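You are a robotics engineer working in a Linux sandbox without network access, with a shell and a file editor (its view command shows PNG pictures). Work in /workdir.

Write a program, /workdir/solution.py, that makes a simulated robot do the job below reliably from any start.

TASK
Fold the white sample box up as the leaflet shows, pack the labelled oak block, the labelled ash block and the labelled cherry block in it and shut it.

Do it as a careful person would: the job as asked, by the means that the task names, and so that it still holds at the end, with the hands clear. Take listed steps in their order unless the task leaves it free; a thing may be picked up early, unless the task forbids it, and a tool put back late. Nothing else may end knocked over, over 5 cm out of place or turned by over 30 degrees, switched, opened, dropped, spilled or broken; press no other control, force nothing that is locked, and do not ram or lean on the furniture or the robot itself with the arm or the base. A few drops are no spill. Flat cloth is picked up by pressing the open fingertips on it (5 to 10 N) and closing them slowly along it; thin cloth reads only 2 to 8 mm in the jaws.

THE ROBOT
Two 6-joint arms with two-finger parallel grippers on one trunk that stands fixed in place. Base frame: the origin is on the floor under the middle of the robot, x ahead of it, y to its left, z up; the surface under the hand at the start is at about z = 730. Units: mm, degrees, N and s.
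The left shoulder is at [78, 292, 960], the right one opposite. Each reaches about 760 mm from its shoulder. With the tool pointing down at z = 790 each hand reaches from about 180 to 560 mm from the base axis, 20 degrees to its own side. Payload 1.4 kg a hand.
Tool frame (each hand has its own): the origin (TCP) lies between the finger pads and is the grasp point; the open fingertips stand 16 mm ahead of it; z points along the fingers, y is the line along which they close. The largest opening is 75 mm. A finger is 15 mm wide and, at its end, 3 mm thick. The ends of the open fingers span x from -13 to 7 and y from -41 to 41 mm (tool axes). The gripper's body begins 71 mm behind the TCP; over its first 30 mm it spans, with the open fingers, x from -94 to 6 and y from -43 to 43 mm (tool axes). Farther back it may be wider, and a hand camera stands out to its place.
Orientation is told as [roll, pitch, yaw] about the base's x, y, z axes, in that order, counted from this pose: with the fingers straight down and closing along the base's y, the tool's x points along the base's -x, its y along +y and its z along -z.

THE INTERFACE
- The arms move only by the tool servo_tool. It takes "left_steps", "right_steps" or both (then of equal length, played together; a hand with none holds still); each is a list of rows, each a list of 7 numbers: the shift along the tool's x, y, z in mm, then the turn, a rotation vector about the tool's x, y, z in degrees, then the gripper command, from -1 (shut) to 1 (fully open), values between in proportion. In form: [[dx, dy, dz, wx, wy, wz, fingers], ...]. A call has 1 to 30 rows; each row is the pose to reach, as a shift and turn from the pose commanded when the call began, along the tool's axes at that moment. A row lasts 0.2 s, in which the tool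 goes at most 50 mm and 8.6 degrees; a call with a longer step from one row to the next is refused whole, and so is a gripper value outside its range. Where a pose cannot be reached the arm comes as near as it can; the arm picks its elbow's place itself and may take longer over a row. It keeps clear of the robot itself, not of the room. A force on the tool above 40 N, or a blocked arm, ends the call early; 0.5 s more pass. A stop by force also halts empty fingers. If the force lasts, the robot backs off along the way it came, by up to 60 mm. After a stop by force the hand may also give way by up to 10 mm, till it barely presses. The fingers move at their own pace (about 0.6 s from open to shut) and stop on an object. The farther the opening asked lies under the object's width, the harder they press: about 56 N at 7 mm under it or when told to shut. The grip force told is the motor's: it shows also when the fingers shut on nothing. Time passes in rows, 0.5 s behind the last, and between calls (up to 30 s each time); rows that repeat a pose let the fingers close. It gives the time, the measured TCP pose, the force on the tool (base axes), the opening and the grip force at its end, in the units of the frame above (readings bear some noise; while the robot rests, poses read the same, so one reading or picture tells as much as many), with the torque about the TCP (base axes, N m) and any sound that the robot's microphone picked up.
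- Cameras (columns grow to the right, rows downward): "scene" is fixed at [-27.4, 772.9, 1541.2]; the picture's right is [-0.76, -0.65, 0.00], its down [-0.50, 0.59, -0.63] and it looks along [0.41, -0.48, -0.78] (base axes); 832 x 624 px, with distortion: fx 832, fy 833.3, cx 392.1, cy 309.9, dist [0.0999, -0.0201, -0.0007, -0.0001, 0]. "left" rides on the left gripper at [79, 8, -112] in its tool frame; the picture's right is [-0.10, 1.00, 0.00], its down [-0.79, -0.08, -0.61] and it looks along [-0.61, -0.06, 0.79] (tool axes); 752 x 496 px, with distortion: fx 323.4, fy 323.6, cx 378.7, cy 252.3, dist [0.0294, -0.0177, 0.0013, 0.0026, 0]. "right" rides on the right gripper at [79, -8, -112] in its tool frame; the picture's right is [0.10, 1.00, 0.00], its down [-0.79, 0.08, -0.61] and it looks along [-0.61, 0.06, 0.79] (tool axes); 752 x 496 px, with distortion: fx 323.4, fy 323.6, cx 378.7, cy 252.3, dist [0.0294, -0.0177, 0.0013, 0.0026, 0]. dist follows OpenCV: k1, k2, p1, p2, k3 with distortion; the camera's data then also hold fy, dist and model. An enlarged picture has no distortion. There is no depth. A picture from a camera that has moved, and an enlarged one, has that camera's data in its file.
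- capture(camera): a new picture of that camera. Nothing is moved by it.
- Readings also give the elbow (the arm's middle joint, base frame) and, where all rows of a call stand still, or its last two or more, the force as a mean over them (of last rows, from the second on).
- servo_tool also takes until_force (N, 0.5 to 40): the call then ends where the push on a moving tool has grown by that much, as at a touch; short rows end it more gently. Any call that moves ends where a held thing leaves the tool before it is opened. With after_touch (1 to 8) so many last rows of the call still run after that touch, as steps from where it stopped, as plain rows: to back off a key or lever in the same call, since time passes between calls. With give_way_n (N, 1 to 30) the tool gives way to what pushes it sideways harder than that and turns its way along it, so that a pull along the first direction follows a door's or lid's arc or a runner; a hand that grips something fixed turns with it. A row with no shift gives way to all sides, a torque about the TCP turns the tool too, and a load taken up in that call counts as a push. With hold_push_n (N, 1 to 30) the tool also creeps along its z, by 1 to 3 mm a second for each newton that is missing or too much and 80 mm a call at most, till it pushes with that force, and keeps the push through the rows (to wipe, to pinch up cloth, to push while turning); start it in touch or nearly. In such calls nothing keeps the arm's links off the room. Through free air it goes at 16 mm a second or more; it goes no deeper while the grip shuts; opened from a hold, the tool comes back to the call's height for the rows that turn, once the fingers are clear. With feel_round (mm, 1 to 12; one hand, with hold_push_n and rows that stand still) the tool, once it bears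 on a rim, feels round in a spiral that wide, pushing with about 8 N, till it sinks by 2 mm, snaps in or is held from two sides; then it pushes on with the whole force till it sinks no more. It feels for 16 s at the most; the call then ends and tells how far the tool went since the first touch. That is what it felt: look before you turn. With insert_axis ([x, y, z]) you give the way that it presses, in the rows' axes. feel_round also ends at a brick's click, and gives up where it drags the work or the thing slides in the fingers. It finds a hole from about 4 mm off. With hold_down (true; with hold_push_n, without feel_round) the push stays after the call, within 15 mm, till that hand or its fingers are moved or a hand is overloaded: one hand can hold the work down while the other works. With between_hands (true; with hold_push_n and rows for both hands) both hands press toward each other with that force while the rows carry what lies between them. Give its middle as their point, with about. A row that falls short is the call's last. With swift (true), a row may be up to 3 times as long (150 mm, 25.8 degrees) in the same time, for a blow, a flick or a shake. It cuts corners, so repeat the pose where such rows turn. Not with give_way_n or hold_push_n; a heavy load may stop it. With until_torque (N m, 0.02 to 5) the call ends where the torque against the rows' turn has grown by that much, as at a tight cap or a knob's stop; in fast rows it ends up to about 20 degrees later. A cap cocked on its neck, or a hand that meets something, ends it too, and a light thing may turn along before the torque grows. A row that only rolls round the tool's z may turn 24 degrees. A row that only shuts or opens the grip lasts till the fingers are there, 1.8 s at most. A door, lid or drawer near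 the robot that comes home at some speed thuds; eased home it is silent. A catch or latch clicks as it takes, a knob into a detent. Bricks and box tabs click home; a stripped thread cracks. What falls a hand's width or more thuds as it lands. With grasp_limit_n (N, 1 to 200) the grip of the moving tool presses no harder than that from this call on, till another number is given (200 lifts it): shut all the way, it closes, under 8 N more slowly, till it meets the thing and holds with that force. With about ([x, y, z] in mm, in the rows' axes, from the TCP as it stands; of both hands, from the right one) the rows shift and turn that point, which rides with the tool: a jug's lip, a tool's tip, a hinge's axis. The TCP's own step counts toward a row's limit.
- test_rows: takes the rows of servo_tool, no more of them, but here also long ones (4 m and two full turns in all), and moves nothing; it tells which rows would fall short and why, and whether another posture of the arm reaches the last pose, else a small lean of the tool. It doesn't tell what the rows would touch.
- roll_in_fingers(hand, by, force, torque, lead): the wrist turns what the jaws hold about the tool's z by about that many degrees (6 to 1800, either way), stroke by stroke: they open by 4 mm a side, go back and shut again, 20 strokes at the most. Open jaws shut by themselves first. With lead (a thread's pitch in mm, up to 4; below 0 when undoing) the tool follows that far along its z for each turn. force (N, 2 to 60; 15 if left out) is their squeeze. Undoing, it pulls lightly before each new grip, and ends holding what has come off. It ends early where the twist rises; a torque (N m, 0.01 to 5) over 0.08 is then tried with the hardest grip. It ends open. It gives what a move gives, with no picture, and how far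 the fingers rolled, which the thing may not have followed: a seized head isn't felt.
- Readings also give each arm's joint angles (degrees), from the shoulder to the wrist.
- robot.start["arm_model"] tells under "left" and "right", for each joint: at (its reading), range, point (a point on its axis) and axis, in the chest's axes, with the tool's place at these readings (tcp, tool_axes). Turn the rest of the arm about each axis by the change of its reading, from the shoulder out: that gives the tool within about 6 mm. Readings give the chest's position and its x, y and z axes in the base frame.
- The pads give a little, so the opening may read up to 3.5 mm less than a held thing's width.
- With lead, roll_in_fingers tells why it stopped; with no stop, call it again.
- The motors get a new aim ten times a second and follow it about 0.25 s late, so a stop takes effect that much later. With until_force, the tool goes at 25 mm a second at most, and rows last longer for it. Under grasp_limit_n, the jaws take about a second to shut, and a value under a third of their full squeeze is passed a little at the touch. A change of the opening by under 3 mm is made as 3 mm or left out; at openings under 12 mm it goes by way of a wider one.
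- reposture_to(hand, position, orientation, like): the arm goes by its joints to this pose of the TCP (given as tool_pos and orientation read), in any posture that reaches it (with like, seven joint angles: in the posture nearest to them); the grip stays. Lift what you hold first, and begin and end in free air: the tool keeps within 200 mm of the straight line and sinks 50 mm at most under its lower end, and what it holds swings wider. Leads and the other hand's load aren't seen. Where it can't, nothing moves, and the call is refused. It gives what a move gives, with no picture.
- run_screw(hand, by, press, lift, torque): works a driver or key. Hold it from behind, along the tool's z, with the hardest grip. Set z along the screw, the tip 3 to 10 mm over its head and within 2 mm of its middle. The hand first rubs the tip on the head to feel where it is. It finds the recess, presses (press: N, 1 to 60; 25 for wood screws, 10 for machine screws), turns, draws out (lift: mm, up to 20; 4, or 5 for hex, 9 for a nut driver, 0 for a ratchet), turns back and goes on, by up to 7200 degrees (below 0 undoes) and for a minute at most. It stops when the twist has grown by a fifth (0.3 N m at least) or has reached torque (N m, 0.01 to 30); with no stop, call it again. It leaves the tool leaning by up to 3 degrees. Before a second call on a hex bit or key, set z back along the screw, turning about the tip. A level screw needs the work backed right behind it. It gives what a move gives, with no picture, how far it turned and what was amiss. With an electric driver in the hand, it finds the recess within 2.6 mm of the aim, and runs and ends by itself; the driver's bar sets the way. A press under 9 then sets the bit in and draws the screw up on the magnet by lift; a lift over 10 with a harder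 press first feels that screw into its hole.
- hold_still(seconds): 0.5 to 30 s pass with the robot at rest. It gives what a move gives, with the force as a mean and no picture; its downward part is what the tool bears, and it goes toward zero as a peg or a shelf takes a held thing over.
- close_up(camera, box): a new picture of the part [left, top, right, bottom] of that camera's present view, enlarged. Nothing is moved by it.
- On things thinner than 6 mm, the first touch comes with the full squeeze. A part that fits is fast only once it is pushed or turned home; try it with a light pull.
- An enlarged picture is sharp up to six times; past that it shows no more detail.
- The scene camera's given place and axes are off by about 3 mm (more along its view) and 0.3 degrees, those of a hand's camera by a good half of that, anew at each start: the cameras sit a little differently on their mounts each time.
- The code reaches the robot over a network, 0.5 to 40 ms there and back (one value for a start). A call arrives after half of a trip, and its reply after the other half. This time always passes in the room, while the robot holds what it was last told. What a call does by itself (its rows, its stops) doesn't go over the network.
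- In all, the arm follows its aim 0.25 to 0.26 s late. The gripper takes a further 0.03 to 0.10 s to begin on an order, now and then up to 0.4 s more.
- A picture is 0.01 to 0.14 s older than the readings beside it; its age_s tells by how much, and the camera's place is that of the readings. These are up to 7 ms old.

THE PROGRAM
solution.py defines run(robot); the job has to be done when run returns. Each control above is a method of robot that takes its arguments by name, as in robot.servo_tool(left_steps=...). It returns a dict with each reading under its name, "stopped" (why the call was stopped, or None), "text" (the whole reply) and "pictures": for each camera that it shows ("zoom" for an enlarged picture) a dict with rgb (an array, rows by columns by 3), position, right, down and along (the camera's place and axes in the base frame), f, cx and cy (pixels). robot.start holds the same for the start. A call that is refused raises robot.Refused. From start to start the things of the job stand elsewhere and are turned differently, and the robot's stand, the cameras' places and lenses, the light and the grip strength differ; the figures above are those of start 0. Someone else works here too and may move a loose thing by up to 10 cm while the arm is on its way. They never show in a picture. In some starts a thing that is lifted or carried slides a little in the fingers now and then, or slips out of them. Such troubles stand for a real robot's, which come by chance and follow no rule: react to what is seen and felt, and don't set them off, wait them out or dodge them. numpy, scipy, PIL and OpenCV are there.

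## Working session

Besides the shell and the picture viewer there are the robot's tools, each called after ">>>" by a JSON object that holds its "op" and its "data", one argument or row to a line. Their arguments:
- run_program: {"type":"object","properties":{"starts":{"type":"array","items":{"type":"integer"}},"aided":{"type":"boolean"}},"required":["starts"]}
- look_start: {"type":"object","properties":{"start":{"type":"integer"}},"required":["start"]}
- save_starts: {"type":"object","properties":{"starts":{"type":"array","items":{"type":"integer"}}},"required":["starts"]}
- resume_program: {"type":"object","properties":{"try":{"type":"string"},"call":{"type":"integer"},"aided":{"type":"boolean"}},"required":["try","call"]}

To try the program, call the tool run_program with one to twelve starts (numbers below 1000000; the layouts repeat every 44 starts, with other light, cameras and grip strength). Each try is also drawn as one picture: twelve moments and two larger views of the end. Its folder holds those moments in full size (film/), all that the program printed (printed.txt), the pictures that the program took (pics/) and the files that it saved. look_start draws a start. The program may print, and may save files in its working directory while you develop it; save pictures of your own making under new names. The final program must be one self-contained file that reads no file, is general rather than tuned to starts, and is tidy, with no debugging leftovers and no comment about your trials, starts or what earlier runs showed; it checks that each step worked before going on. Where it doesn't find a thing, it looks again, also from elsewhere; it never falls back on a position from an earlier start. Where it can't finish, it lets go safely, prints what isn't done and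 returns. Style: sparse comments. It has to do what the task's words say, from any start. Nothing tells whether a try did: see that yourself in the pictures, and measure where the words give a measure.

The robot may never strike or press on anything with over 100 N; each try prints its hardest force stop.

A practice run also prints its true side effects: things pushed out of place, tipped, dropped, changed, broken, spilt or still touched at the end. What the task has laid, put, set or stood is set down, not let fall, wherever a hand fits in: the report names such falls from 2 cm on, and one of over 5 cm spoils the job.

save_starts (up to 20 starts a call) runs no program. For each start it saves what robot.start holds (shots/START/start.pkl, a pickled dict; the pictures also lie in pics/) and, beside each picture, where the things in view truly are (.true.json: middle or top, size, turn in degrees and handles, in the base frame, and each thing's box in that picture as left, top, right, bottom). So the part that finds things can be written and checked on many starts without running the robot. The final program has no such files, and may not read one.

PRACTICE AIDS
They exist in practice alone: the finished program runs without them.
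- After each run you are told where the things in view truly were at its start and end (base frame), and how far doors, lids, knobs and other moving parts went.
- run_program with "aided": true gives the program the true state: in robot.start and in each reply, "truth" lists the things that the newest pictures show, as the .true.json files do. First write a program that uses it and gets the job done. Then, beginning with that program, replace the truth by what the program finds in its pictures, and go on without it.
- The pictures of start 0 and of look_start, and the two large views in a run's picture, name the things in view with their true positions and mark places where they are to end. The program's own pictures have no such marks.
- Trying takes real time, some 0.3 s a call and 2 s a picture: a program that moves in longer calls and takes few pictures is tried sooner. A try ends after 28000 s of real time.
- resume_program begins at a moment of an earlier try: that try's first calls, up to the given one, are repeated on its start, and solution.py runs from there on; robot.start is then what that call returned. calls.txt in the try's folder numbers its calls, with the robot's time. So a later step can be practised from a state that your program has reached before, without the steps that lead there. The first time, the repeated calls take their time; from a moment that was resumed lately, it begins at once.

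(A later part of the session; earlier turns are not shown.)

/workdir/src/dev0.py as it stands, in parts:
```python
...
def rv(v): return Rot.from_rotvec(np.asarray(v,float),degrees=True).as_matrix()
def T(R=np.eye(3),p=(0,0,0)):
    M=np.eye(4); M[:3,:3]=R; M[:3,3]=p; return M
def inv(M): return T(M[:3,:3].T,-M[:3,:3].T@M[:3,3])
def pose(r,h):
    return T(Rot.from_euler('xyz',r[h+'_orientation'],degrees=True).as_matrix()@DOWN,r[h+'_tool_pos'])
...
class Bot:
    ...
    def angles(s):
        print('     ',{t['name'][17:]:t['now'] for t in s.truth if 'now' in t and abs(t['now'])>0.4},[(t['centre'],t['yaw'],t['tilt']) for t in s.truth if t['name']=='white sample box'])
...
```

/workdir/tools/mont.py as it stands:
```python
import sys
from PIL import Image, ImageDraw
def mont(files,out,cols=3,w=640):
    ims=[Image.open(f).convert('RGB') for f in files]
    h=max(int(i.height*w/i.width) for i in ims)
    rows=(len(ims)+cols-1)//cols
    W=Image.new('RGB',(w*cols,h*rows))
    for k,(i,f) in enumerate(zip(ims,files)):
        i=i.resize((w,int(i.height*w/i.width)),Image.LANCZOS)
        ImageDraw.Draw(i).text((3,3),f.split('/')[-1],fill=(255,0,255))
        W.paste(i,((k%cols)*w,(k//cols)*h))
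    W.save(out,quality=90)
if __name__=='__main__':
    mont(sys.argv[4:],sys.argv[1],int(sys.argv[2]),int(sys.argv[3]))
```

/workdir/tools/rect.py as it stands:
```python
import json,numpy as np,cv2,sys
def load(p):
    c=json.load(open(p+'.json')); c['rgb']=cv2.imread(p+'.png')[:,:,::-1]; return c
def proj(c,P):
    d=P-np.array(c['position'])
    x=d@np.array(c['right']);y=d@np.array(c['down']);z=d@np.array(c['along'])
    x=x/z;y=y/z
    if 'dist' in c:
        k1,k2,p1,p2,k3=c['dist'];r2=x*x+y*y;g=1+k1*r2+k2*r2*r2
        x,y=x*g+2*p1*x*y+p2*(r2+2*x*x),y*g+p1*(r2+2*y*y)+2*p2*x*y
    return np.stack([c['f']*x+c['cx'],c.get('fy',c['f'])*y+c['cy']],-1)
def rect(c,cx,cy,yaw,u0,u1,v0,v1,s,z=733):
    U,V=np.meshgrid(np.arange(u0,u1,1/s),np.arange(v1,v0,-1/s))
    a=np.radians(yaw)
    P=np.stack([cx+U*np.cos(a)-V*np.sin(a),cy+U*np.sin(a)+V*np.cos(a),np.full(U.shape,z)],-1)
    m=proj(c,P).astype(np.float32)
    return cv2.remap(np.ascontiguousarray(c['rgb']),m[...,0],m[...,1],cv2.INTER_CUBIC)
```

View /workdir/view/a.png

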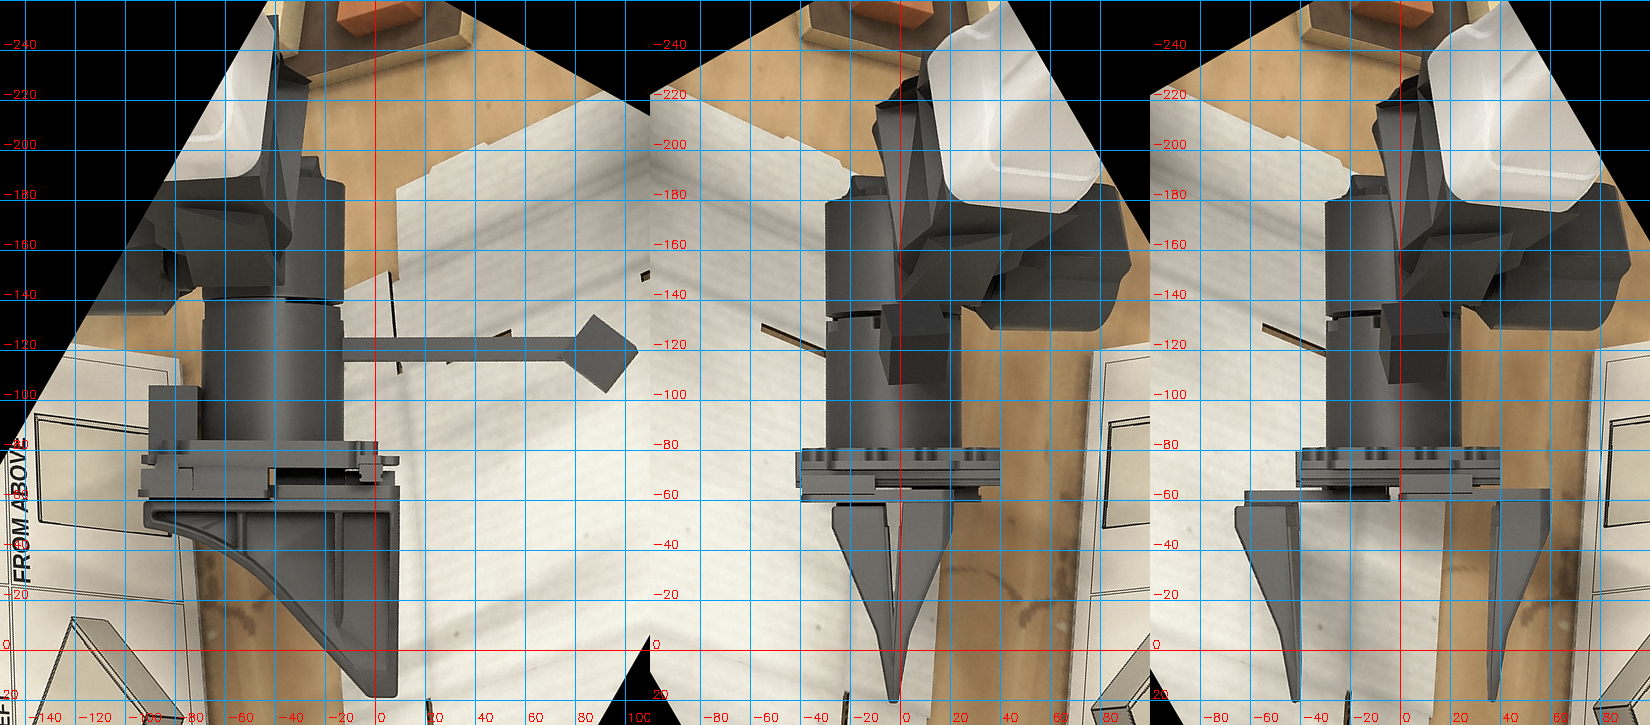

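```bash
cd /workdir
cat > src/model.py <<'E'

# ---------------------------------------------------------------- the blank
# Box axes: u across the box, v from its front toward the lid, w up from the table.

CARD = 3.0


def mirrored(points):
    return points + [(-u, v) for u, v in points[::-1]]


def make_panels():
    """name: (parent, point on the crease, crease axis, outline, outline edges that are creases)"""
    panels = {
        'base': (None, None, None, mirrored([(96.5, -86.5), (96.5, 86.5)]), range(4)),
        'front': ('base', (0, -86.5), (-1, 0), mirrored([(97.5, -134.7), (97.5, -86.5)]), (1, 3)),
        'top': ('front', (0, -134.7), (-1, 0), mirrored([(93.2, -141.4), (93.2, -134.7)]), (1, 3)),
        'inner': ('top', (0, -141.4), (-1, 0),
                  mirrored([(35.0, -186.0), (37.0, -189.2), (68.2, -189.2), (70.2, -186.0), (90.3, -186.0),
                            (93.0, -141.4)]), (5,)),
        'back': ('base', (0, 86.5), (1, 0), mirrored([(96.2, 86.5), (96.2, 134.7)]), (1, 3)),
        'lid': ('back', (0, 134.7), (1, 0), mirrored([(92.2, 134.7), (92.2, 297.2)]), range(4)),
        'tuck': ('lid', (0, 297.2), (1, 0), mirrored([(86.7, 297.2), (75.3, 336.3)]), (3,)),
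    }
    for tag, s in (('+', 1), ('-', -1)):
        def half(points):
            return [(s * u, v) for u, v in points]
        panels['side' + tag] = ('base', (s * 96.5, 0), (0, -s),
                                half([(96.5, -83.2), (143.5, -83.2), (143.5, 83.2), (96.5, 83.2)]), (0, 2, 3))
        panels['front ear' + tag] = ('side' + tag, (0, -83.2), (-1, 0),
                                     half([(99.6, -83.2), (99.6, -142.2), (131.8, -142.2), (141.8, -122.0),
                                           (141.8, -83.2)]), (4,))
        panels['back ear' + tag] = ('side' + tag, (0, 83.2), (1, 0),
                                    half([(99.6, 83.2), (99.6, 138.3), (132.0, 138.3), (141.8, 118.3),
                                          (141.8, 83.2)]), (4,))
        panels['wing' + tag] = ('lid', (s * 92.2, 0), (0, -s),
                                half([(92.2, 140.7), (99.5, 142.0), (107.0, 147.3), (115.3, 156.5),
                                      (123.5, 169.3), (131.7, 185.3), (131.7, 274.5), (92.2, 290.2)]), (7,))
    return panels


PANELS = make_panels()
CREASES = [name for name in PANELS if name != 'base']
SLOTS = [[(s * 34.4, -77.2), (s * 70.8, -77.2), (s * 70.8, -81.7), (s * 34.4, -81.7)] for s in (1, -1)]


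def panel_frames(angles):
    """For each panel, the motion that takes its place in the flat blank to its folded place."""
    frames = {'base': np.eye(4)}
    for name in CREASES:
        parent, point, axis = PANELS[name][:3]
        p = np.array([*point, CARD / 2])
        R = rv(np.array([*axis, 0.0]) * angles.get(name, 0.0))
        frames[name] = frames[parent] @ T(R, p - R @ p)
    return frames


def edge_samples(spacing=5.0):
    """Points on the cut edges of the flat blank, their outward normals and their panels."""
    points, normals, owners = [], [], []
    outlines = [(name, p[3], p[4], 1) for name, p in PANELS.items()] + [('base', s, (1, 3), -1) for s in SLOTS]
    for name, outline, creases, sense in outlines:
        a = np.array(outline, float)
        b = np.roll(a, -1, 0)
        sense *= np.sign(np.sum(a[:, 0] * b[:, 1] - a[:, 1] * b[:, 0]))
        for i, (p, q) in enumerate(zip(a, b)):
            length = np.linalg.norm(q - p)
            if i in creases or length < 6:
                continue
            n = max(1, int(length / spacing))
            for t in (np.arange(n) + 1) / (n + 1):
                points.append(p + t * (q - p))
                normals.append(sense * np.array([q[1] - p[1], p[0] - q[0]]) / length)
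                owners.append(name)
    return np.array(points), np.array(normals), np.array(owners)


EDGE_POINTS, EDGE_NORMALS, EDGE_OWNERS = edge_samples()
E
cat > tools/cal1.py <<'E'
import sys,pickle; sys.path.insert(0,'tools')
from rect import load,proj
from scipy.optimize import least_squares
from scipy.ndimage import map_coordinates
exec(open('src/dev0.py').read()); exec(open('src/model.py').read())
def camT(c):
    R=np.array([c['right'],c['down'],c['along']]).T; U,_,V=np.linalg.svd(R); return T(U@V,c['position'])
def pj(c,C,P):
    return proj({**c,'position':C[:3,3],'right':C[:3,0],'down':C[:3,1],'along':C[:3,2]},P)
def fit(c,B,tcp,x0=np.zeros(6),ranges=(36,24,14,8,5,3,3)):
    C0=camT(c); rgb=c['rgb'].astype(np.float32); blue=cv2.GaussianBlur(rgb[...,2],(0,0),0.7); red=cv2.GaussianBlur(rgb[...,0],(0,0),0.7)
    P=np.c_[EDGE_POINTS,np.full(len(EDGE_POINTS),3.)]@B[:3,:3].T+B[:3,3]; N=np.c_[EDGE_NORMALS,0*EDGE_POINTS[:,0]]@B[:3,:3].T
    Tg=np.cross(N,[0,0,1.])
    def Cx(x): R=rv(x[3:]); return T(R,tcp-R@tcp+x[:3])@C0
    x=x0.copy()
    for rg in ranges:
        C=Cx(x); p=pj(c,C,P); t=pj(c,C,P+Tg)-p; t/=np.linalg.norm(t,axis=1)[:,None]; n=np.c_[t[:,1],-t[:,0]]; n*=np.sign(((pj(c,C,P+N)-p)*n).sum(1))[:,None]
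        dz=(P-C[:3,3])@C[:3,2]
        ok=(p[:,0]>4)&(p[:,0]<747)&(p[:,1]>4)&(p[:,1]<491)&(dz>30)&(np.linalg.norm(P-C[:3,3],axis=1)<dz*1.8)
        s=np.arange(-rg-3,rg+3.01,0.5); Q=p[:,None]+s[None,:,None]*n[:,None]
        b=map_coordinates(blue,[Q[...,1],Q[...,0]],order=1,mode='nearest'); r=map_coordinates(red,[Q[...,1],Q[...,0]],order=1,mode='nearest')
        G=(b[:,4:-8]-b[:,8:-4]); lev=b[:,:-12]+10; S=G/lev*((r[:,12:]-b[:,12:])/(r[:,12:]+10)>0.2)*((r[:,:-12]-b[:,:-12])/(r[:,:-12]+10)<0.25); ss=s[6:-6]
        k=np.argmax(S*np.exp(-0.5*(ss/rg)**2),1); i=np.arange(len(k)); ok&=(S[i,k]>0.1)&(k>0)&(k<len(ss)-1)
        k=np.clip(k,1,len(ss)-2); a,m,e=G[i,k-1],G[i,k],G[i,k+1]; d=ss[k]+0.5*np.clip(0.5*(a-e)/(a-2*m+e-1e-6),-1,1)
        tgt=p+d[:,None]*n
        f=lambda x:np.r_[((pj(c,Cx(x),P[ok])-tgt[ok])*n[ok]).sum(1),x[:3]/6*rg/8,x[3:]/4*rg/8]
        o=least_squares(f,x,loss='cauchy',f_scale=max(0.5,rg/5)); x=o.x
    r=o.fun[:-6]; inl=np.abs(r)<1.2
    return x,Cx(x),inl.sum(),ok.sum(),r[inl].std(),np.linalg.inv(o.jac.T@o.jac),(pj(c,Cx(x),P),tgt[ok][inl],P[ok][inl],n[ok][inl])
if __name__=='__main__':
    d=sys.argv[1]; L=pickle.load(open(d+'/log.pkl','rb')); B=T(rv([0,0,float(sys.argv[4])]),[float(sys.argv[2]),float(sys.argv[3]),730]); out=[]
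    for r in L:
        if r['kind'] in('cap left','cap right'):
            h=r['kind'][4:]; c=load(f"{d}/pics/{r['n']:03d}_{h}"); M=pose(r,h)
            best=None
            for x0 in [np.zeros(6)]+[np.r_[0,0,0,v] for v in np.r_[np.eye(3),-np.eye(3)]*4]:
                o=fit(c,B,M[:3,3],x0)
                if best is None or o[2]>best[2]: best=o
            x,C,ni,no,sd,cov,v=best
            print(r['n'],h,x.round(1),'tool rot',(M[:3,:3].T@x[3:]).round(1),ni,no,round(sd,2),(np.sqrt(np.diag(cov))*0.5).round(1)[:3],np.round(r[h+'_joint angles']).astype(int)[[0,1,3,4,5,6]])
            out.append((h,r,x,cov,ni,v,{k:c[k] for k in c if k!='rgb'}))
            im=c['rgb'][:,:,::-1].copy()
            for p in v[0]: 
                if np.abs(p).max()<2000: cv2.circle(im,tuple(np.round(p).astype(int)),1,(0,0,255),-1)
            cv2.imwrite(f"view/f{r['n']:03d}.png",im)
    pickle.dump(out,open(d+'/cal.pkl','wb'))
E
time python3 tools/cal1.py runs/006_start0 336.2 246 -6.5; python3 tools/mont.py view/a.jpg 3 600 view/f0{17,21,27,35,51,57,63,69,77}.png
```

```text
Traceback (most recent call last):
  File "/workdir/tools/cal1.py", line 34, in <module>
    h=r['kind'][4:]; c=load(f"{d}/pics/{r['n']:03d}_{h}"); M=pose(r,h)
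                       ~~~~^^^^^^^^^^^^^^^^^^^^^^^^^^^^^^
  File "/workdir/tools/rect.py", line 3, in load
    c=json.load(open(p+'.json')); c['rgb']=cv2.imread(p+'.png')[:,:,::-1]; return c
                ~~~~^^^^^^^^^^^
FileNotFoundError: [Errno 2] No such file or directory: 'runs/006_start0/pics/017_left.json'

real	0m0.563s
user	0m0.638s
sys	0m0.077s
Traceback (most recent call last):
  File "/workdir/tools/mont.py", line 14, in <module>
    mont(sys.argv[4:],sys.argv[1],int(sys.argv[2]),int(sys.argv[3]))
    ~~~~^^^^^^^^^^^^^^^^^^^^^^^^^^^^^^^^^^^^^^^^^^^^^^^^^^^^^^^^^^^^
  File "/workdir/tools/mont.py", line 4, in mont
    ims=[Image.open(f).convert('RGB') for f in files]
         ~~~~~~~~~~^^^
FileNotFoundError: [Errno 2] No such file or directory: 'view/f017.png'
```

View /workdir/view/a.jpg

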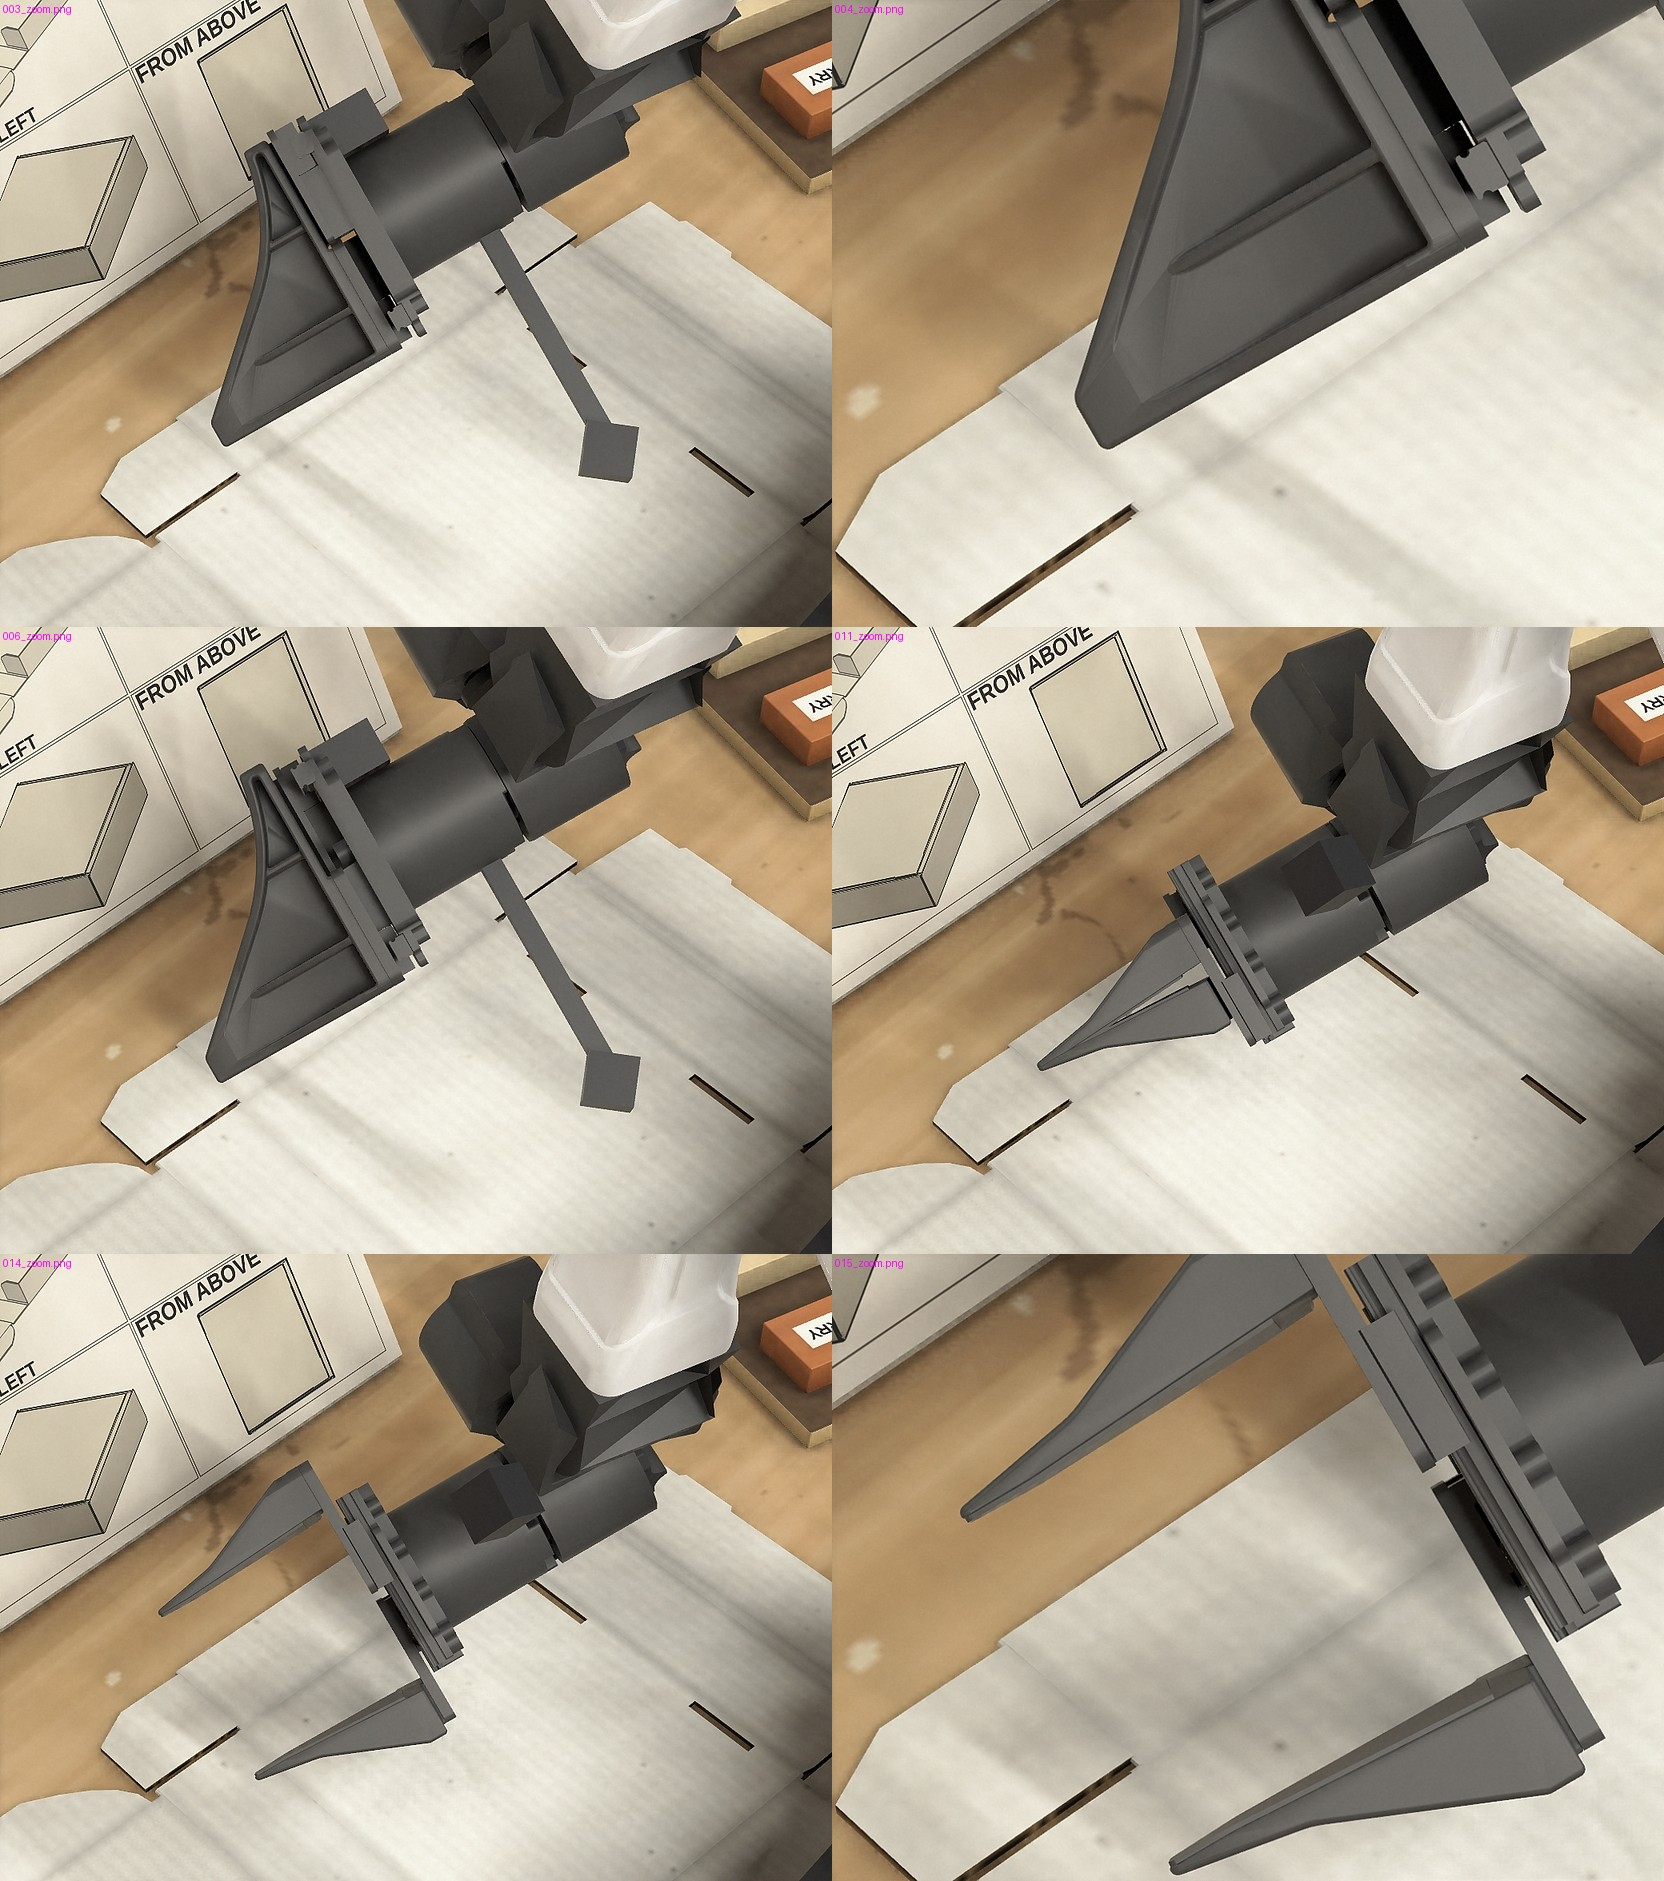

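```bash
cd /workdir; ls runs/006_start0/pics/*.png | xargs -n1 basename | tr '\n' ' '; sed -n 12,20p runs/006_start0/calls.txt; du -sh runs/006_start0; df -h /workdir | tail -1
```

```text
000_left.png 000_right.png 000_scene.png 003_zoom.png 004_zoom.png 006_zoom.png 007_zoom.png 011_zoom.png 012_zoom.png 014_zoom.png 015_zoom.png 019_left.png 021_left.png 024_left.png 026_left.png 029_left.png 031_left.png 033_left.png 036_left.png 038_left.png 040_left.png 043_left.png 045_left.png 047_left.png 050_left.png 052_left.png 054_left.png 059_right.png 062_right.png 064_right.png 067_right.png 069_right.png 071_right.png 074_right.png 076_right.png 079_right.png 081_right.png 083_right.png 086_right.png 088_right.png 090_right.png 12 10.7 s servo_tool
13 10.7 s close_up
14 10.7 s close_up
15 12.0 s servo_tool
16 14.6 s servo_tool
17 14.6 s capture
18 18.7 s servo_tool
19 18.7 s capture
20 22.4 s servo_tool
25M	runs/006_start0
/dev/vda        252G  1.7G   80G   3% /
```

```bash
cd /workdir; cat >> tools/rect.py <<'E'
def pics(d):
    import glob
    return [f[:-4] for f in sorted(glob.glob(d+'/pics/*.png'),key=lambda f:int(f.split('/')[-1].split('_')[0])) if not f.split('/')[-1].startswith('000')]
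def piclog(d):
    import pickle
    L=pickle.load(open(d+'/log.pkl','rb')); C=[r for r in L if r['kind'].startswith(('cap','zoom'))]
    for r,f in zip(C,pics(d)[-len(C):]): r['file']=f
    return L
E
sed -i "s|L=pickle.load(open(d+'/log.pkl','rb')); B=|L=piclog(d); B=|; s|c=load(f\"{d}/pics/{r\['n'\]:03d}_{h}\")|c=load(r['file'])|; s|from rect import load,proj|from rect import *|" tools/cal1.py; rm view/a.jpg; time python3 tools/cal1.py runs/006_start0 336.2 246 -6.5; python3 tools/mont.py view/a.jpg 3 500 view/f0{17,21,27,35,51,57,63,69,77}.png
```

```text
17 left [ 2.7  0.2  0.2  0.3 -1.1  0.1] tool rot [-1.1 -0.  -0.5] 106 107 0.23 [0.4 0.2 0.2] [ 25  54  84  70  94 -51]
19 left [ 1.1 -5.3 -0.2  0.4 -0.7 -0.1] tool rot [ 0.5 -0.7 -0.1] 140 140 0.29 [0.4 0.2 0.2] [-4 45 90 75 92 65]
21 left [-2.1  3.2 -0.1  0.4 -0.3  0.6] tool rot [-0.5  0.4 -0.4] 113 113 0.13 [0.7 0.2 0.3] [ 35  17 126  17 113 -20]
23 left [-1.1  2.2  2.4  0.2 -0.7  0.5] tool rot [-0.6  0.  -0.6] 147 154 0.29 [0.1 0.1 0.1] [ 36  23 134  21 113 -24]
25 left [-1.8 -5.1 -0.2  0.3 -0.7 -0. ] tool rot [ 0.5 -0.4 -0.2] 188 190 0.24 [0.3 0.3 0.1] [ 20   5 129  39 113  94]
27 left [-4.2 -3.1  1.7  0.5 -0.3  0.5] tool rot [-0.2 -0.7 -0.4] 82 83 0.18 [0.3 0.2 0.2] [ -2  24 127  22  73  35]
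29 left [-4.8 -1.7  0.   0.5 -0.1  0.6] tool rot [-0.7 -0.1 -0.5] 154 156 0.24 [0.5 0.3 0.1] [-10  10 126  39  71 -32]
31 left [-2.2 -3.3  1.   0.1 -0.5  0.4] tool rot [ 0.3 -0.4 -0.4] 196 197 0.29 [0.2 0.1 0.1] [ 11  15 129  31  96  73]
33 left [-0.9 -1.3  0.8  0.4 -0.9  0.3] tool rot [-0.7 -0.6 -0.4] 203 203 0.31 [0.1 0.1 0.1] [  4  11 128  45  91 -22]
35 left [-1.   1.7  1.3  0.5 -0.8  0.4] tool rot [-0.7 -0.6 -0.4] 132 132 0.27 [0.1 0.1 0.1] [ 14  38 102  44  86  -2]
37 left [-3.9  1.  -0.7  0.6 -0.2  0.6] tool rot [-0.8  0.3 -0.2] 156 163 0.29 [0.3 0.3 0.1] [  8   1 145   9  70 -35]
39 left [-2.  -1.2  0.2  0.4 -0.7  0.1] tool rot [-0.5 -0.6  0.1] 189 191 0.28 [0.1 0.2 0.1] [ -4   6 131  44  71 -17]
41 left [-2.1 -1.6  0.8 -0.1 -1.2  0.3] tool rot [ 0.1 -1.1 -0.6] 150 150 0.2 [0.2 0.2 0.1] [ 16  38  89  61 106  17]
43 left [-1.1 -4.9  1.   0.2 -0.4  0.2] tool rot [ 0.3 -0.4 -0.2] 168 168 0.28 [0.2 0.2 0.1] [ -3  10 129  41  95  65]
45 left [ 2.2 -5.8 -1.2  0.2 -1.2  0.2] tool rot [ 0.9 -0.7 -0.4] 122 122 0.25 [0.2 0.3 0.2] [ -4  65  62  85 100  57]
47 left [ 0.  -4.  -0.5  0.  -1.1  0.6] tool rot [ 0.8 -0.4 -0.9] 136 136 0.25 [0.3 0.2 0.2] [ -1  25 113  64 108  52]
51 right [ 7.2 -5.8 -9.1 -0.7  3.6 -2.4] tool rot [2.3 0.6 3.7] 166 166 0.19 [0.4 0.1 0.1] [ 54  32 110  -9  84  74]
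53 right [  2.7  -8.4 -12.9  -1.6   3.5  -2.7] tool rot [-1.2  2.1  4. ] 197 205 0.25 [0.1 0.1 0.1] [ 69  44 101  -8  85 -25]
55 right [  3.7  -5.9 -10.7  -1.6   3.3  -2.5] tool rot [1.1 2.1 3.7] 217 225 0.26 [0.  0.1 0.1] [64 49 92 -2 81 29]
57 right [  3.8  -9.5 -16.5  -0.1   2.8  -2.9] tool rot [-2.2  0.8  3.2] 206 216 0.26 [0.1 0.  0.1] [ 69  43 104  -3 110 -62]
59 right [  4.5  -8.4 -16.8  -0.5   2.7  -2.4] tool rot [-1.9  1.4  2.7] 184 192 0.21 [0.1 0.1 0.1] [ 74  42 100  -3 110 -46]
61 right [  2.   -8.4 -16.6  -0.8   2.8  -2.5] tool rot [-2.   0.8  3.2] 166 168 0.21 [0.2 0.1 0.2] [ 72  45  91   1 100 -68]
63 right [  4.3  -4.9 -13.3   0.2   2.6  -1.5] tool rot [-0.2  2.   2.3] 217 218 0.26 [0.1 0.1 0.1] [ 70  54  83  -4 117  10]
65 right [  6.9  -4.9 -11.    0.2   2.5  -2. ] tool rot [1.7 1.  2.6] 141 141 0.18 [0.4 0.1 0.1] [ 58  38  97   3 106  68]
67 right [  0.6  -9.2 -13.9  -1.2   3.4  -3.2] tool rot [-2.1  0.7  4.2] 245 252 0.27 [0.2 0.  0.1] [ 59  35 102   6  82 -72]
69 right [  3.6  -5.6 -11.2  -1.5   3.8  -1.9] tool rot [-0.2  2.7  3.6] 271 282 0.28 [0.1 0.1 0.1] [ 64  33 121 -23  84   4]
71 right [  3.6  -7.5 -16.2  -0.3   3.   -2.6] tool rot [-2.1  0.9  3.2] 211 212 0.22 [0.2 0.1 0.1] [ 72  31 115  -7 106 -58]
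73 right [ -0.5  -6.1 -14.6  -0.6   3.9  -2.4] tool rot [-2.1  0.9  4. ] 217 228 0.26 [0.1 0.1 0.1] [ 55  43 105 -16  84 -65]
75 right [  1.6  -8.4 -17.4  -0.1   2.3  -2.4] tool rot [-1.7  0.9  2.6] 140 142 0.26 [0.4 0.1 0.1] [ 69  62  52  27 110 -58]
77 right [  2.5  -5.3 -12.2  -0.8   3.6  -2. ] tool rot [0.3 2.5 3.3] 216 216 0.27 [0.3 0.2 0.1] [ 60  49  94 -12  91  13]
real	0m13.504s
user	0m13.288s
sys	0m0.223s
```

View /workdir/view/a.jpg

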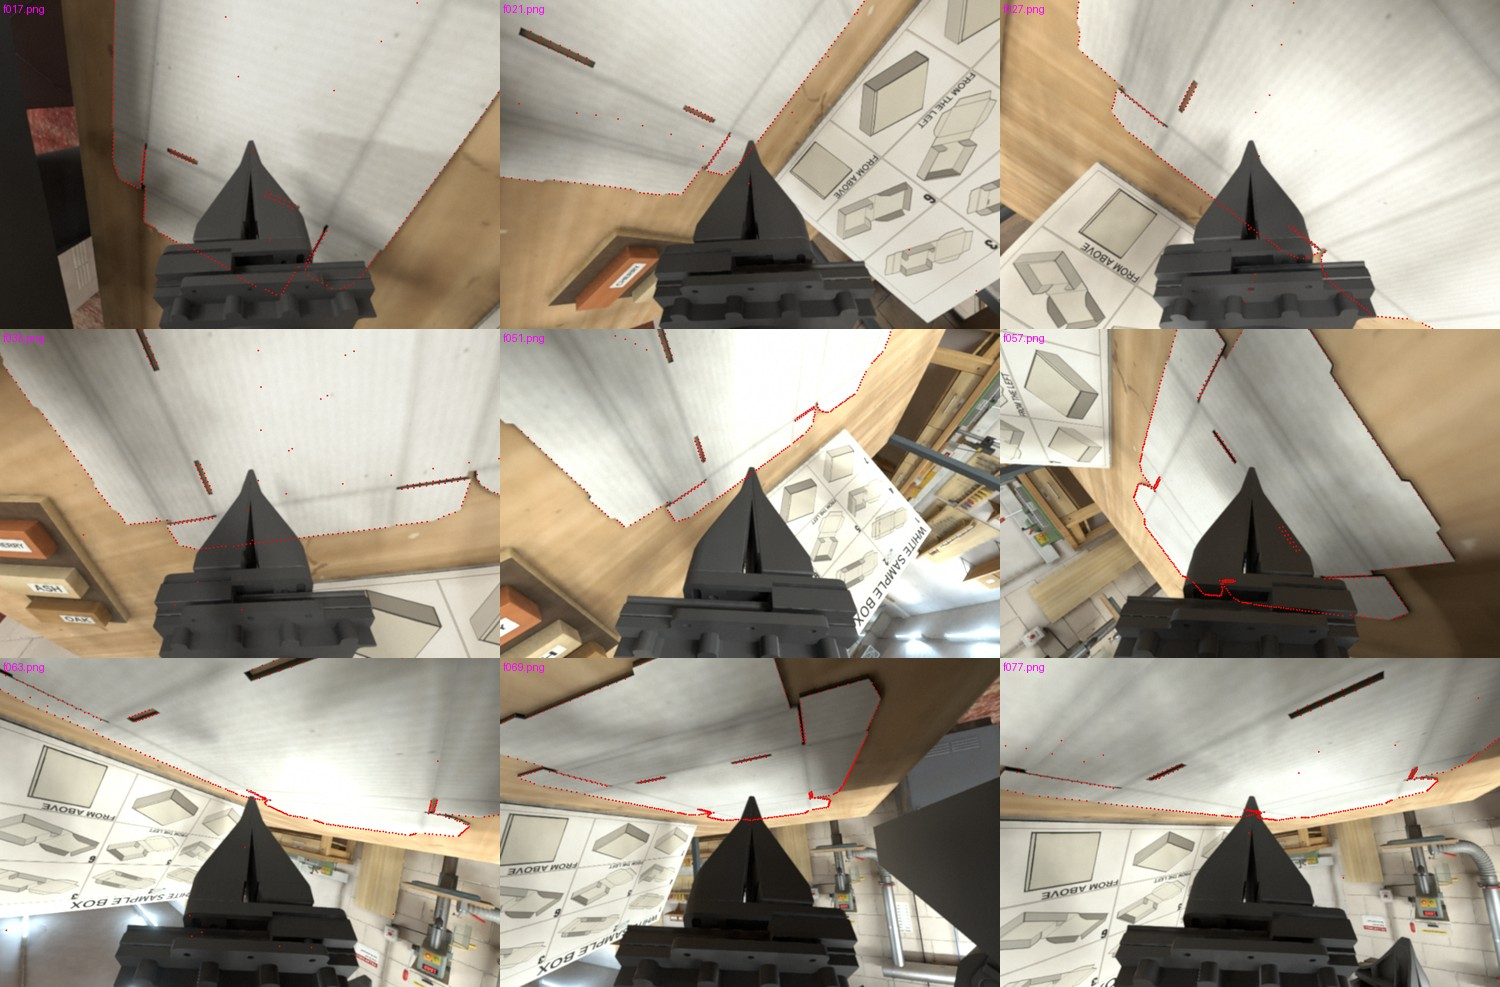

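```bash
cd /workdir; cat > tools/cal2.py <<'E'
import sys,pickle; sys.path.insert(0,'tools')
from scipy.optimize import least_squares
exec(open('src/dev0.py').read())
np.set_printoptions(suppress=True,linewidth=170)
st=pickle.load(open('shots/0/start.pkl','rb')); out=pickle.load(open(sys.argv[1]+'/cal.pkl','rb'))
IDX=[0,1,3,4,5,6]
def chain(h,q):
    m=st['arm_model'][h]; M=T(p=(0,0,960)); A=[];P=[];F=[]
    for k,i in enumerate(IDX):
        a=np.array(m['axis'][i]);a/=np.linalg.norm(a);p=np.array(m['point'][i]);A.append(M[:3,:3]@a);P.append(M[:3,:3]@p+M[:3,3]);R=rv(a*(q[k]-m['at'][i]));M=M@T(R,p-R@p)
    return M@T(np.array(m['tool_axes']).T,m['tcp']),np.array(A),np.array(P)
def grav(h,q):
    M,A,P=chain(h,q); tau=np.zeros(6)
    coms=[(1,1.47,(P[1]+P[2])/2),(2,0.98,(P[2]+P[3])/2),(3,0.47,P[4]),(4,0.4,P[5]-M[:3,2]*-0+M[:3,2]*-25),(5,0.5,M[:3,3]+M[:3,:3]@[-40,0,-90])]
    for k,m,c in coms:
        for j in range(k+1): tau[j]+=A[j]@np.cross((c-P[j])/1000,[0,0,-9.81*m])
    return tau
for h in ('left','right'):
    D=[o for o in out if o[0]==h]
    if not D: continue
    for name,use in (('off+cam',[0,1]),('+grav',[0,1,2]),('+sign',[0,1,2,3]),('+fric',[0,1,2,4]),('+all',[0,1,2,3,4])):
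        def res(p,raw=False):
            p=p.reshape(5,6)*np.isin(np.arange(5),use)[:,None]; R=[]
            for _,r,x,cov,ni,v,c in D:
                q=np.array(r[h+'_joint angles'])[IDX]; M0,A,P=chain(h,q); g=grav(h,q)
                tau=np.array([A[j]@(np.cross((M0[:3,3]-P[j])/1000,r[h+'_force'])+np.array(r[h+'_ft_torque'])) for j in range(6)])
                M1=chain(h,q+p[0]+p[2]*g+p[3]*np.tanh(g/0.1)+p[4]*np.tanh(tau/[.5,.5,.5,.1,.1,.1]))[0]@T(rv(p[1,3:]),p[1,:3])
                e=np.r_[M1[:3,3]-M0[:3,3],Rot.from_matrix(M1[:3,:3]@M0[:3,:3].T).as_rotvec(degrees=True)]-x
                R.append(e if raw else e/[.5,.5,.5,.15,.15,.15])
            return np.array(R) if raw else np.r_[np.ravel(R),p[0]/3,p[1]/[2,2,2,.4,.4,.4],p[2]/.5,p[3]/.5,p[4]/.3]
        o=least_squares(res,np.zeros(30)); e=res(o.x,True)
        print(h,name,'rms',np.sqrt((e**2).mean(0)).round(2),'max',np.abs(e).max(0).round(1)); print(o.x.reshape(5,6)[use].round(2))
    print('grav range',np.min([grav(h,np.array(o[1][h+'_joint angles'])[IDX]) for o in D],0).round(1),np.max([grav(h,np.array(o[1][h+'_joint angles'])[IDX]) for o in D],0).round(1))
    # stiffness: torque against command offset
    X=[];Y=[]
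    for _,r,*_ in D:
        q=np.array(r[h+'_joint angles'])[IDX]; M0,A,P=chain(h,q); J=np.array([np.r_[np.cross(A[j],M0[:3,3]-P[j])/1000,A[j]] for j in range(6)]).T
        C=r['cmd'][h]; M=pose(r,h); dq=np.linalg.solve(J,np.r_[(C[:3,3]-M[:3,3])/1000,Rot.from_matrix(C[:3,:3]@M[:3,:3].T).as_rotvec()])
        X.append(np.degrees(dq)); Y.append(J.T@np.r_[r[h+'_force'],r[h+'_ft_torque']])
    print(np.c_[np.array(X),np.array(Y)].round(2))
E
python3 tools/cal2.py runs/006_start0
```

```text
left off+cam rms [1.22 1.49 0.55 0.33 0.29 0.21] max [2.  2.7 1.1 0.7 0.6 0.4]
[[ 0.36 -0.28  0.77 -1.22  0.29  0.64]
 [ 3.23  0.37 -2.52 -0.1   0.2  -0.02]]
left +grav rms [0.87 1.18 0.4  0.29 0.22 0.22] max [1.8 2.3 1.3 0.5 0.4 0.4]
[[ 0.37 -0.82  0.43 -0.61  0.19  0.62]
 [ 3.6   0.68  0.14 -0.21  0.16 -0.03]
 [-0.    0.04 -0.02  1.02 -0.09 -0.03]]
left +sign rms [0.88 1.18 0.4  0.28 0.22 0.21] max [1.7 2.3 1.3 0.5 0.4 0.4]
[[ 0.37 -0.85  0.35 -0.57  0.2   0.62]
 [ 3.59  0.64  0.34 -0.21  0.15 -0.03]
 [-0.    0.04 -0.    0.88 -0.62 -0.02]
 [-0.   -0.02  0.01  0.08  0.12 -0.16]]
left +fric rms [0.86 1.05 0.37 0.29 0.2  0.22] max [1.8 1.9 1.2 0.6 0.4 0.4]
[[ 0.37 -0.85  0.48 -0.59  0.21  0.63]
 [ 3.69  0.71  0.2  -0.21  0.18 -0.03]
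 [ 0.    0.04 -0.04  1.    0.01 -0.02]
 [ 0.08  0.04 -0.03 -0.08  0.08  0.03]]
left +all rms [0.87 1.03 0.35 0.28 0.19 0.22] max [1.7 1.8 1.1 0.6 0.4 0.4]
[[ 0.37 -0.92  0.37 -0.54  0.22  0.64]
 [ 3.7   0.67  0.49 -0.2   0.17 -0.03]
 [ 0.    0.05 -0.02  0.77 -0.65 -0.02]
 [-0.   -0.03  0.01  0.13  0.15 -0.16]
 [ 0.09  0.04 -0.03 -0.08  0.08  0.03]]
grav range [ 0.   4.3  3.  -0.6 -0.2 -0. ] [ 0.  10.9  4.3  0.7  0.1  0. ]
[[-0.24  0.47  0.13  0.19 -0.45 -0.47 -0.42  1.11  2.72  1.77 -0.04  0.37]
 [-0.11 -1.    0.02 -0.42 -0.4   0.74  0.05 -0.08 -0.4  -0.28  0.09 -0.  ]
 [ 0.26 -0.66  0.46 -0.68 -0.34 -0.45  0.47 -0.06 -1.8  -1.24 -0.28  0.05]
 [-0.1   0.33  1.37 -0.2   0.24 -0.58  0.11 -0.56 -0.42 -0.01  0.07  0.02]
 [-0.31 -0.82  0.55  0.06 -0.27  0.47  0.3   0.11  0.04 -0.09 -0.08 -0.02]
 [-0.22  0.76 -0.76  0.86 -0.41 -0.44  0.76  0.51  2.47  1.55 -0.32 -0.07]
 [-0.38 -1.01 -0.3   0.7  -0.44 -0.53  0.22  0.11 -1.31 -1.22 -0.06 -0.04]
 [ 0.19  0.8  -0.69  0.6   0.29  0.37 -0.69  0.38  1.52  0.96  0.35 -0.24]
 [-0.27 -0.94  0.73  0.43 -0.24 -0.53  0.32 -0.37 -0.83 -0.5  -0.19  0.15]
 [ 0.15  0.93 -0.8   0.7  -0.68  0.47 -0.35  0.49  2.47  1.91  0.32 -0.08]
 [-0.14 -0.8   0.41 -0.4  -0.27 -0.18  0.04 -0.34 -1.35 -0.8   0.04 -0.02]
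 [-0.53  0.58 -0.41  0.23  0.26  0.41  0.37  0.16  1.01  0.74 -0.18  0.03]
 [ 0.04  0.63 -0.26  0.35  0.47  0.22 -0.51  0.16  1.47  1.24  0.12 -0.14]
 [-0.27 -0.72  0.26 -0.41 -0.61  0.35 -0.03 -0.35 -2.05 -1.42 -0.    0.23]
 [-0.34  0.67 -0.46  0.63  0.64 -0.51  0.18  1.11  2.64  2.06 -0.12 -0.23]
 [ 0.33 -0.7  -0.17 -0.04  0.62 -0.32 -0.12 -0.13 -1.45 -1.19  0.08  0.16]]
right off+cam rms [1.43 1.   0.8  0.26 0.22 0.26] max [2.8 2.4 1.4 0.5 0.4 0.6]
[[-1.17  1.29 -0.38  1.31 -1.01  2.7 ]
 [-1.46  1.47  1.09 -0.03  0.06  0.  ]]
right +grav rms [1.47 0.96 0.69 0.24 0.22 0.25] max [2.8 2.6 1.4 0.4 0.4 0.5]
[[-1.18  1.59 -0.12  1.48 -1.01  2.69]
 [-1.39  1.48  0.88 -0.02  0.09  0.  ]
 [-0.   -0.02 -0.07 -0.18  0.74  0.21]]
right +sign rms [1.47 0.95 0.67 0.21 0.25 0.22] max [2.8 2.6 1.4 0.3 0.5 0.5]
[[-1.17  1.32  0.02  1.45 -0.97  2.67]
 [-1.28  1.48  1.53 -0.02  0.1   0.  ]
 [ 0.   -0.02 -0.07 -0.15 -0.02  0.08]
 [-0.    0.04  0.    0.04  0.22  0.84]]
right +fric rms [1.33 0.74 0.64 0.22 0.27 0.22] max [2.8 2.2 1.2 0.4 0.6 0.5]
[[-1.18  1.85  0.32  1.24 -1.05  2.66]
 [-1.43  1.34 -0.06  0.05  0.1   0.01]
 [-0.   -0.03 -0.2   0.03  0.72  0.15]
 [ 0.08  0.07 -0.03  0.13 -0.23  0.09]]
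right +all rms [1.34 0.74 0.63 0.2  0.28 0.19] max [2.9 2.2 1.1 0.4 0.6 0.3]
[[-1.17  1.6   0.43  1.2  -1.02  2.64]
 [-1.35  1.35  0.52  0.05  0.12  0.01]
 [ 0.   -0.02 -0.2   0.06  0.02  0.07]
 [-0.    0.04  0.01  0.03  0.2   0.71]
 [ 0.08  0.07 -0.03  0.13 -0.23  0.04]]
grav range [ 0.   8.5  4.2  1.  -0.1 -0. ] [ 0.  12.6  5.5  1.2  0.1  0. ]
[[ 0.34  0.79  0.57 -0.78  0.62  0.48  0.12 -0.63  0.77  0.52 -0.24 -0.1 ]
 [ 0.2   1.11 -0.85  0.65  0.43 -0.46 -0.76 -0.08  0.62  0.42  0.17  0.  ]
 [-0.77  1.29 -0.73  0.36 -0.86  8.02  0.88  0.49  1.85  1.09 -0.33 -0.1 ]
 [ 0.1  -0.4  -2.25  5.13 -0.48  7.74 -0.52 -0.29 -0.66 -0.36 -0.05  0.01]
 [-0.51  0.05 -3.9   5.12 -0.36  8.29 -0.13  1.42  1.43  0.68 -0.07  0.03]
 [-1.19  2.   -3.92  5.18 -1.1   7.15 -0.93  0.49  2.51  1.46  0.63  0.29]
 [-1.    2.04 -4.41  7.63  0.68  8.84 -0.27 -0.15  1.92  1.26  0.47 -0.2 ]
 [-1.26 -0.15  0.19  3.86 -1.05  7.58 -0.02  0.79 -1.67 -1.21 -0.05  0.14]
 [-0.61 -0.74  0.7   0.56 -1.39  6.73  0.22  0.82  0.84  0.36 -0.08  0.13]
 [ 0.3  -0.54  0.01  0.31  1.65  8.39 -0.72  0.17 -1.96 -0.89  0.3  -0.15]
 [-0.21 -0.11 -3.12  5.3   0.14  7.68 -0.15  0.36 -0.09 -0.07 -0.16  0.03]
 [-0.15  0.7   1.34 -0.68  0.26  7.21 -0.05 -0.61 -0.03 -0.04  0.13  0.07]
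 [-1.79  2.95 -4.77  5.95 -1.3   7.14 -2.01  1.59  3.72  2.99  1.12  0.37]
 [-1.06 -0.61  0.85 -0.01 -0.21  7.52 -0.03 -0.57 -2.06 -1.09  0.09  0.  ]]
```

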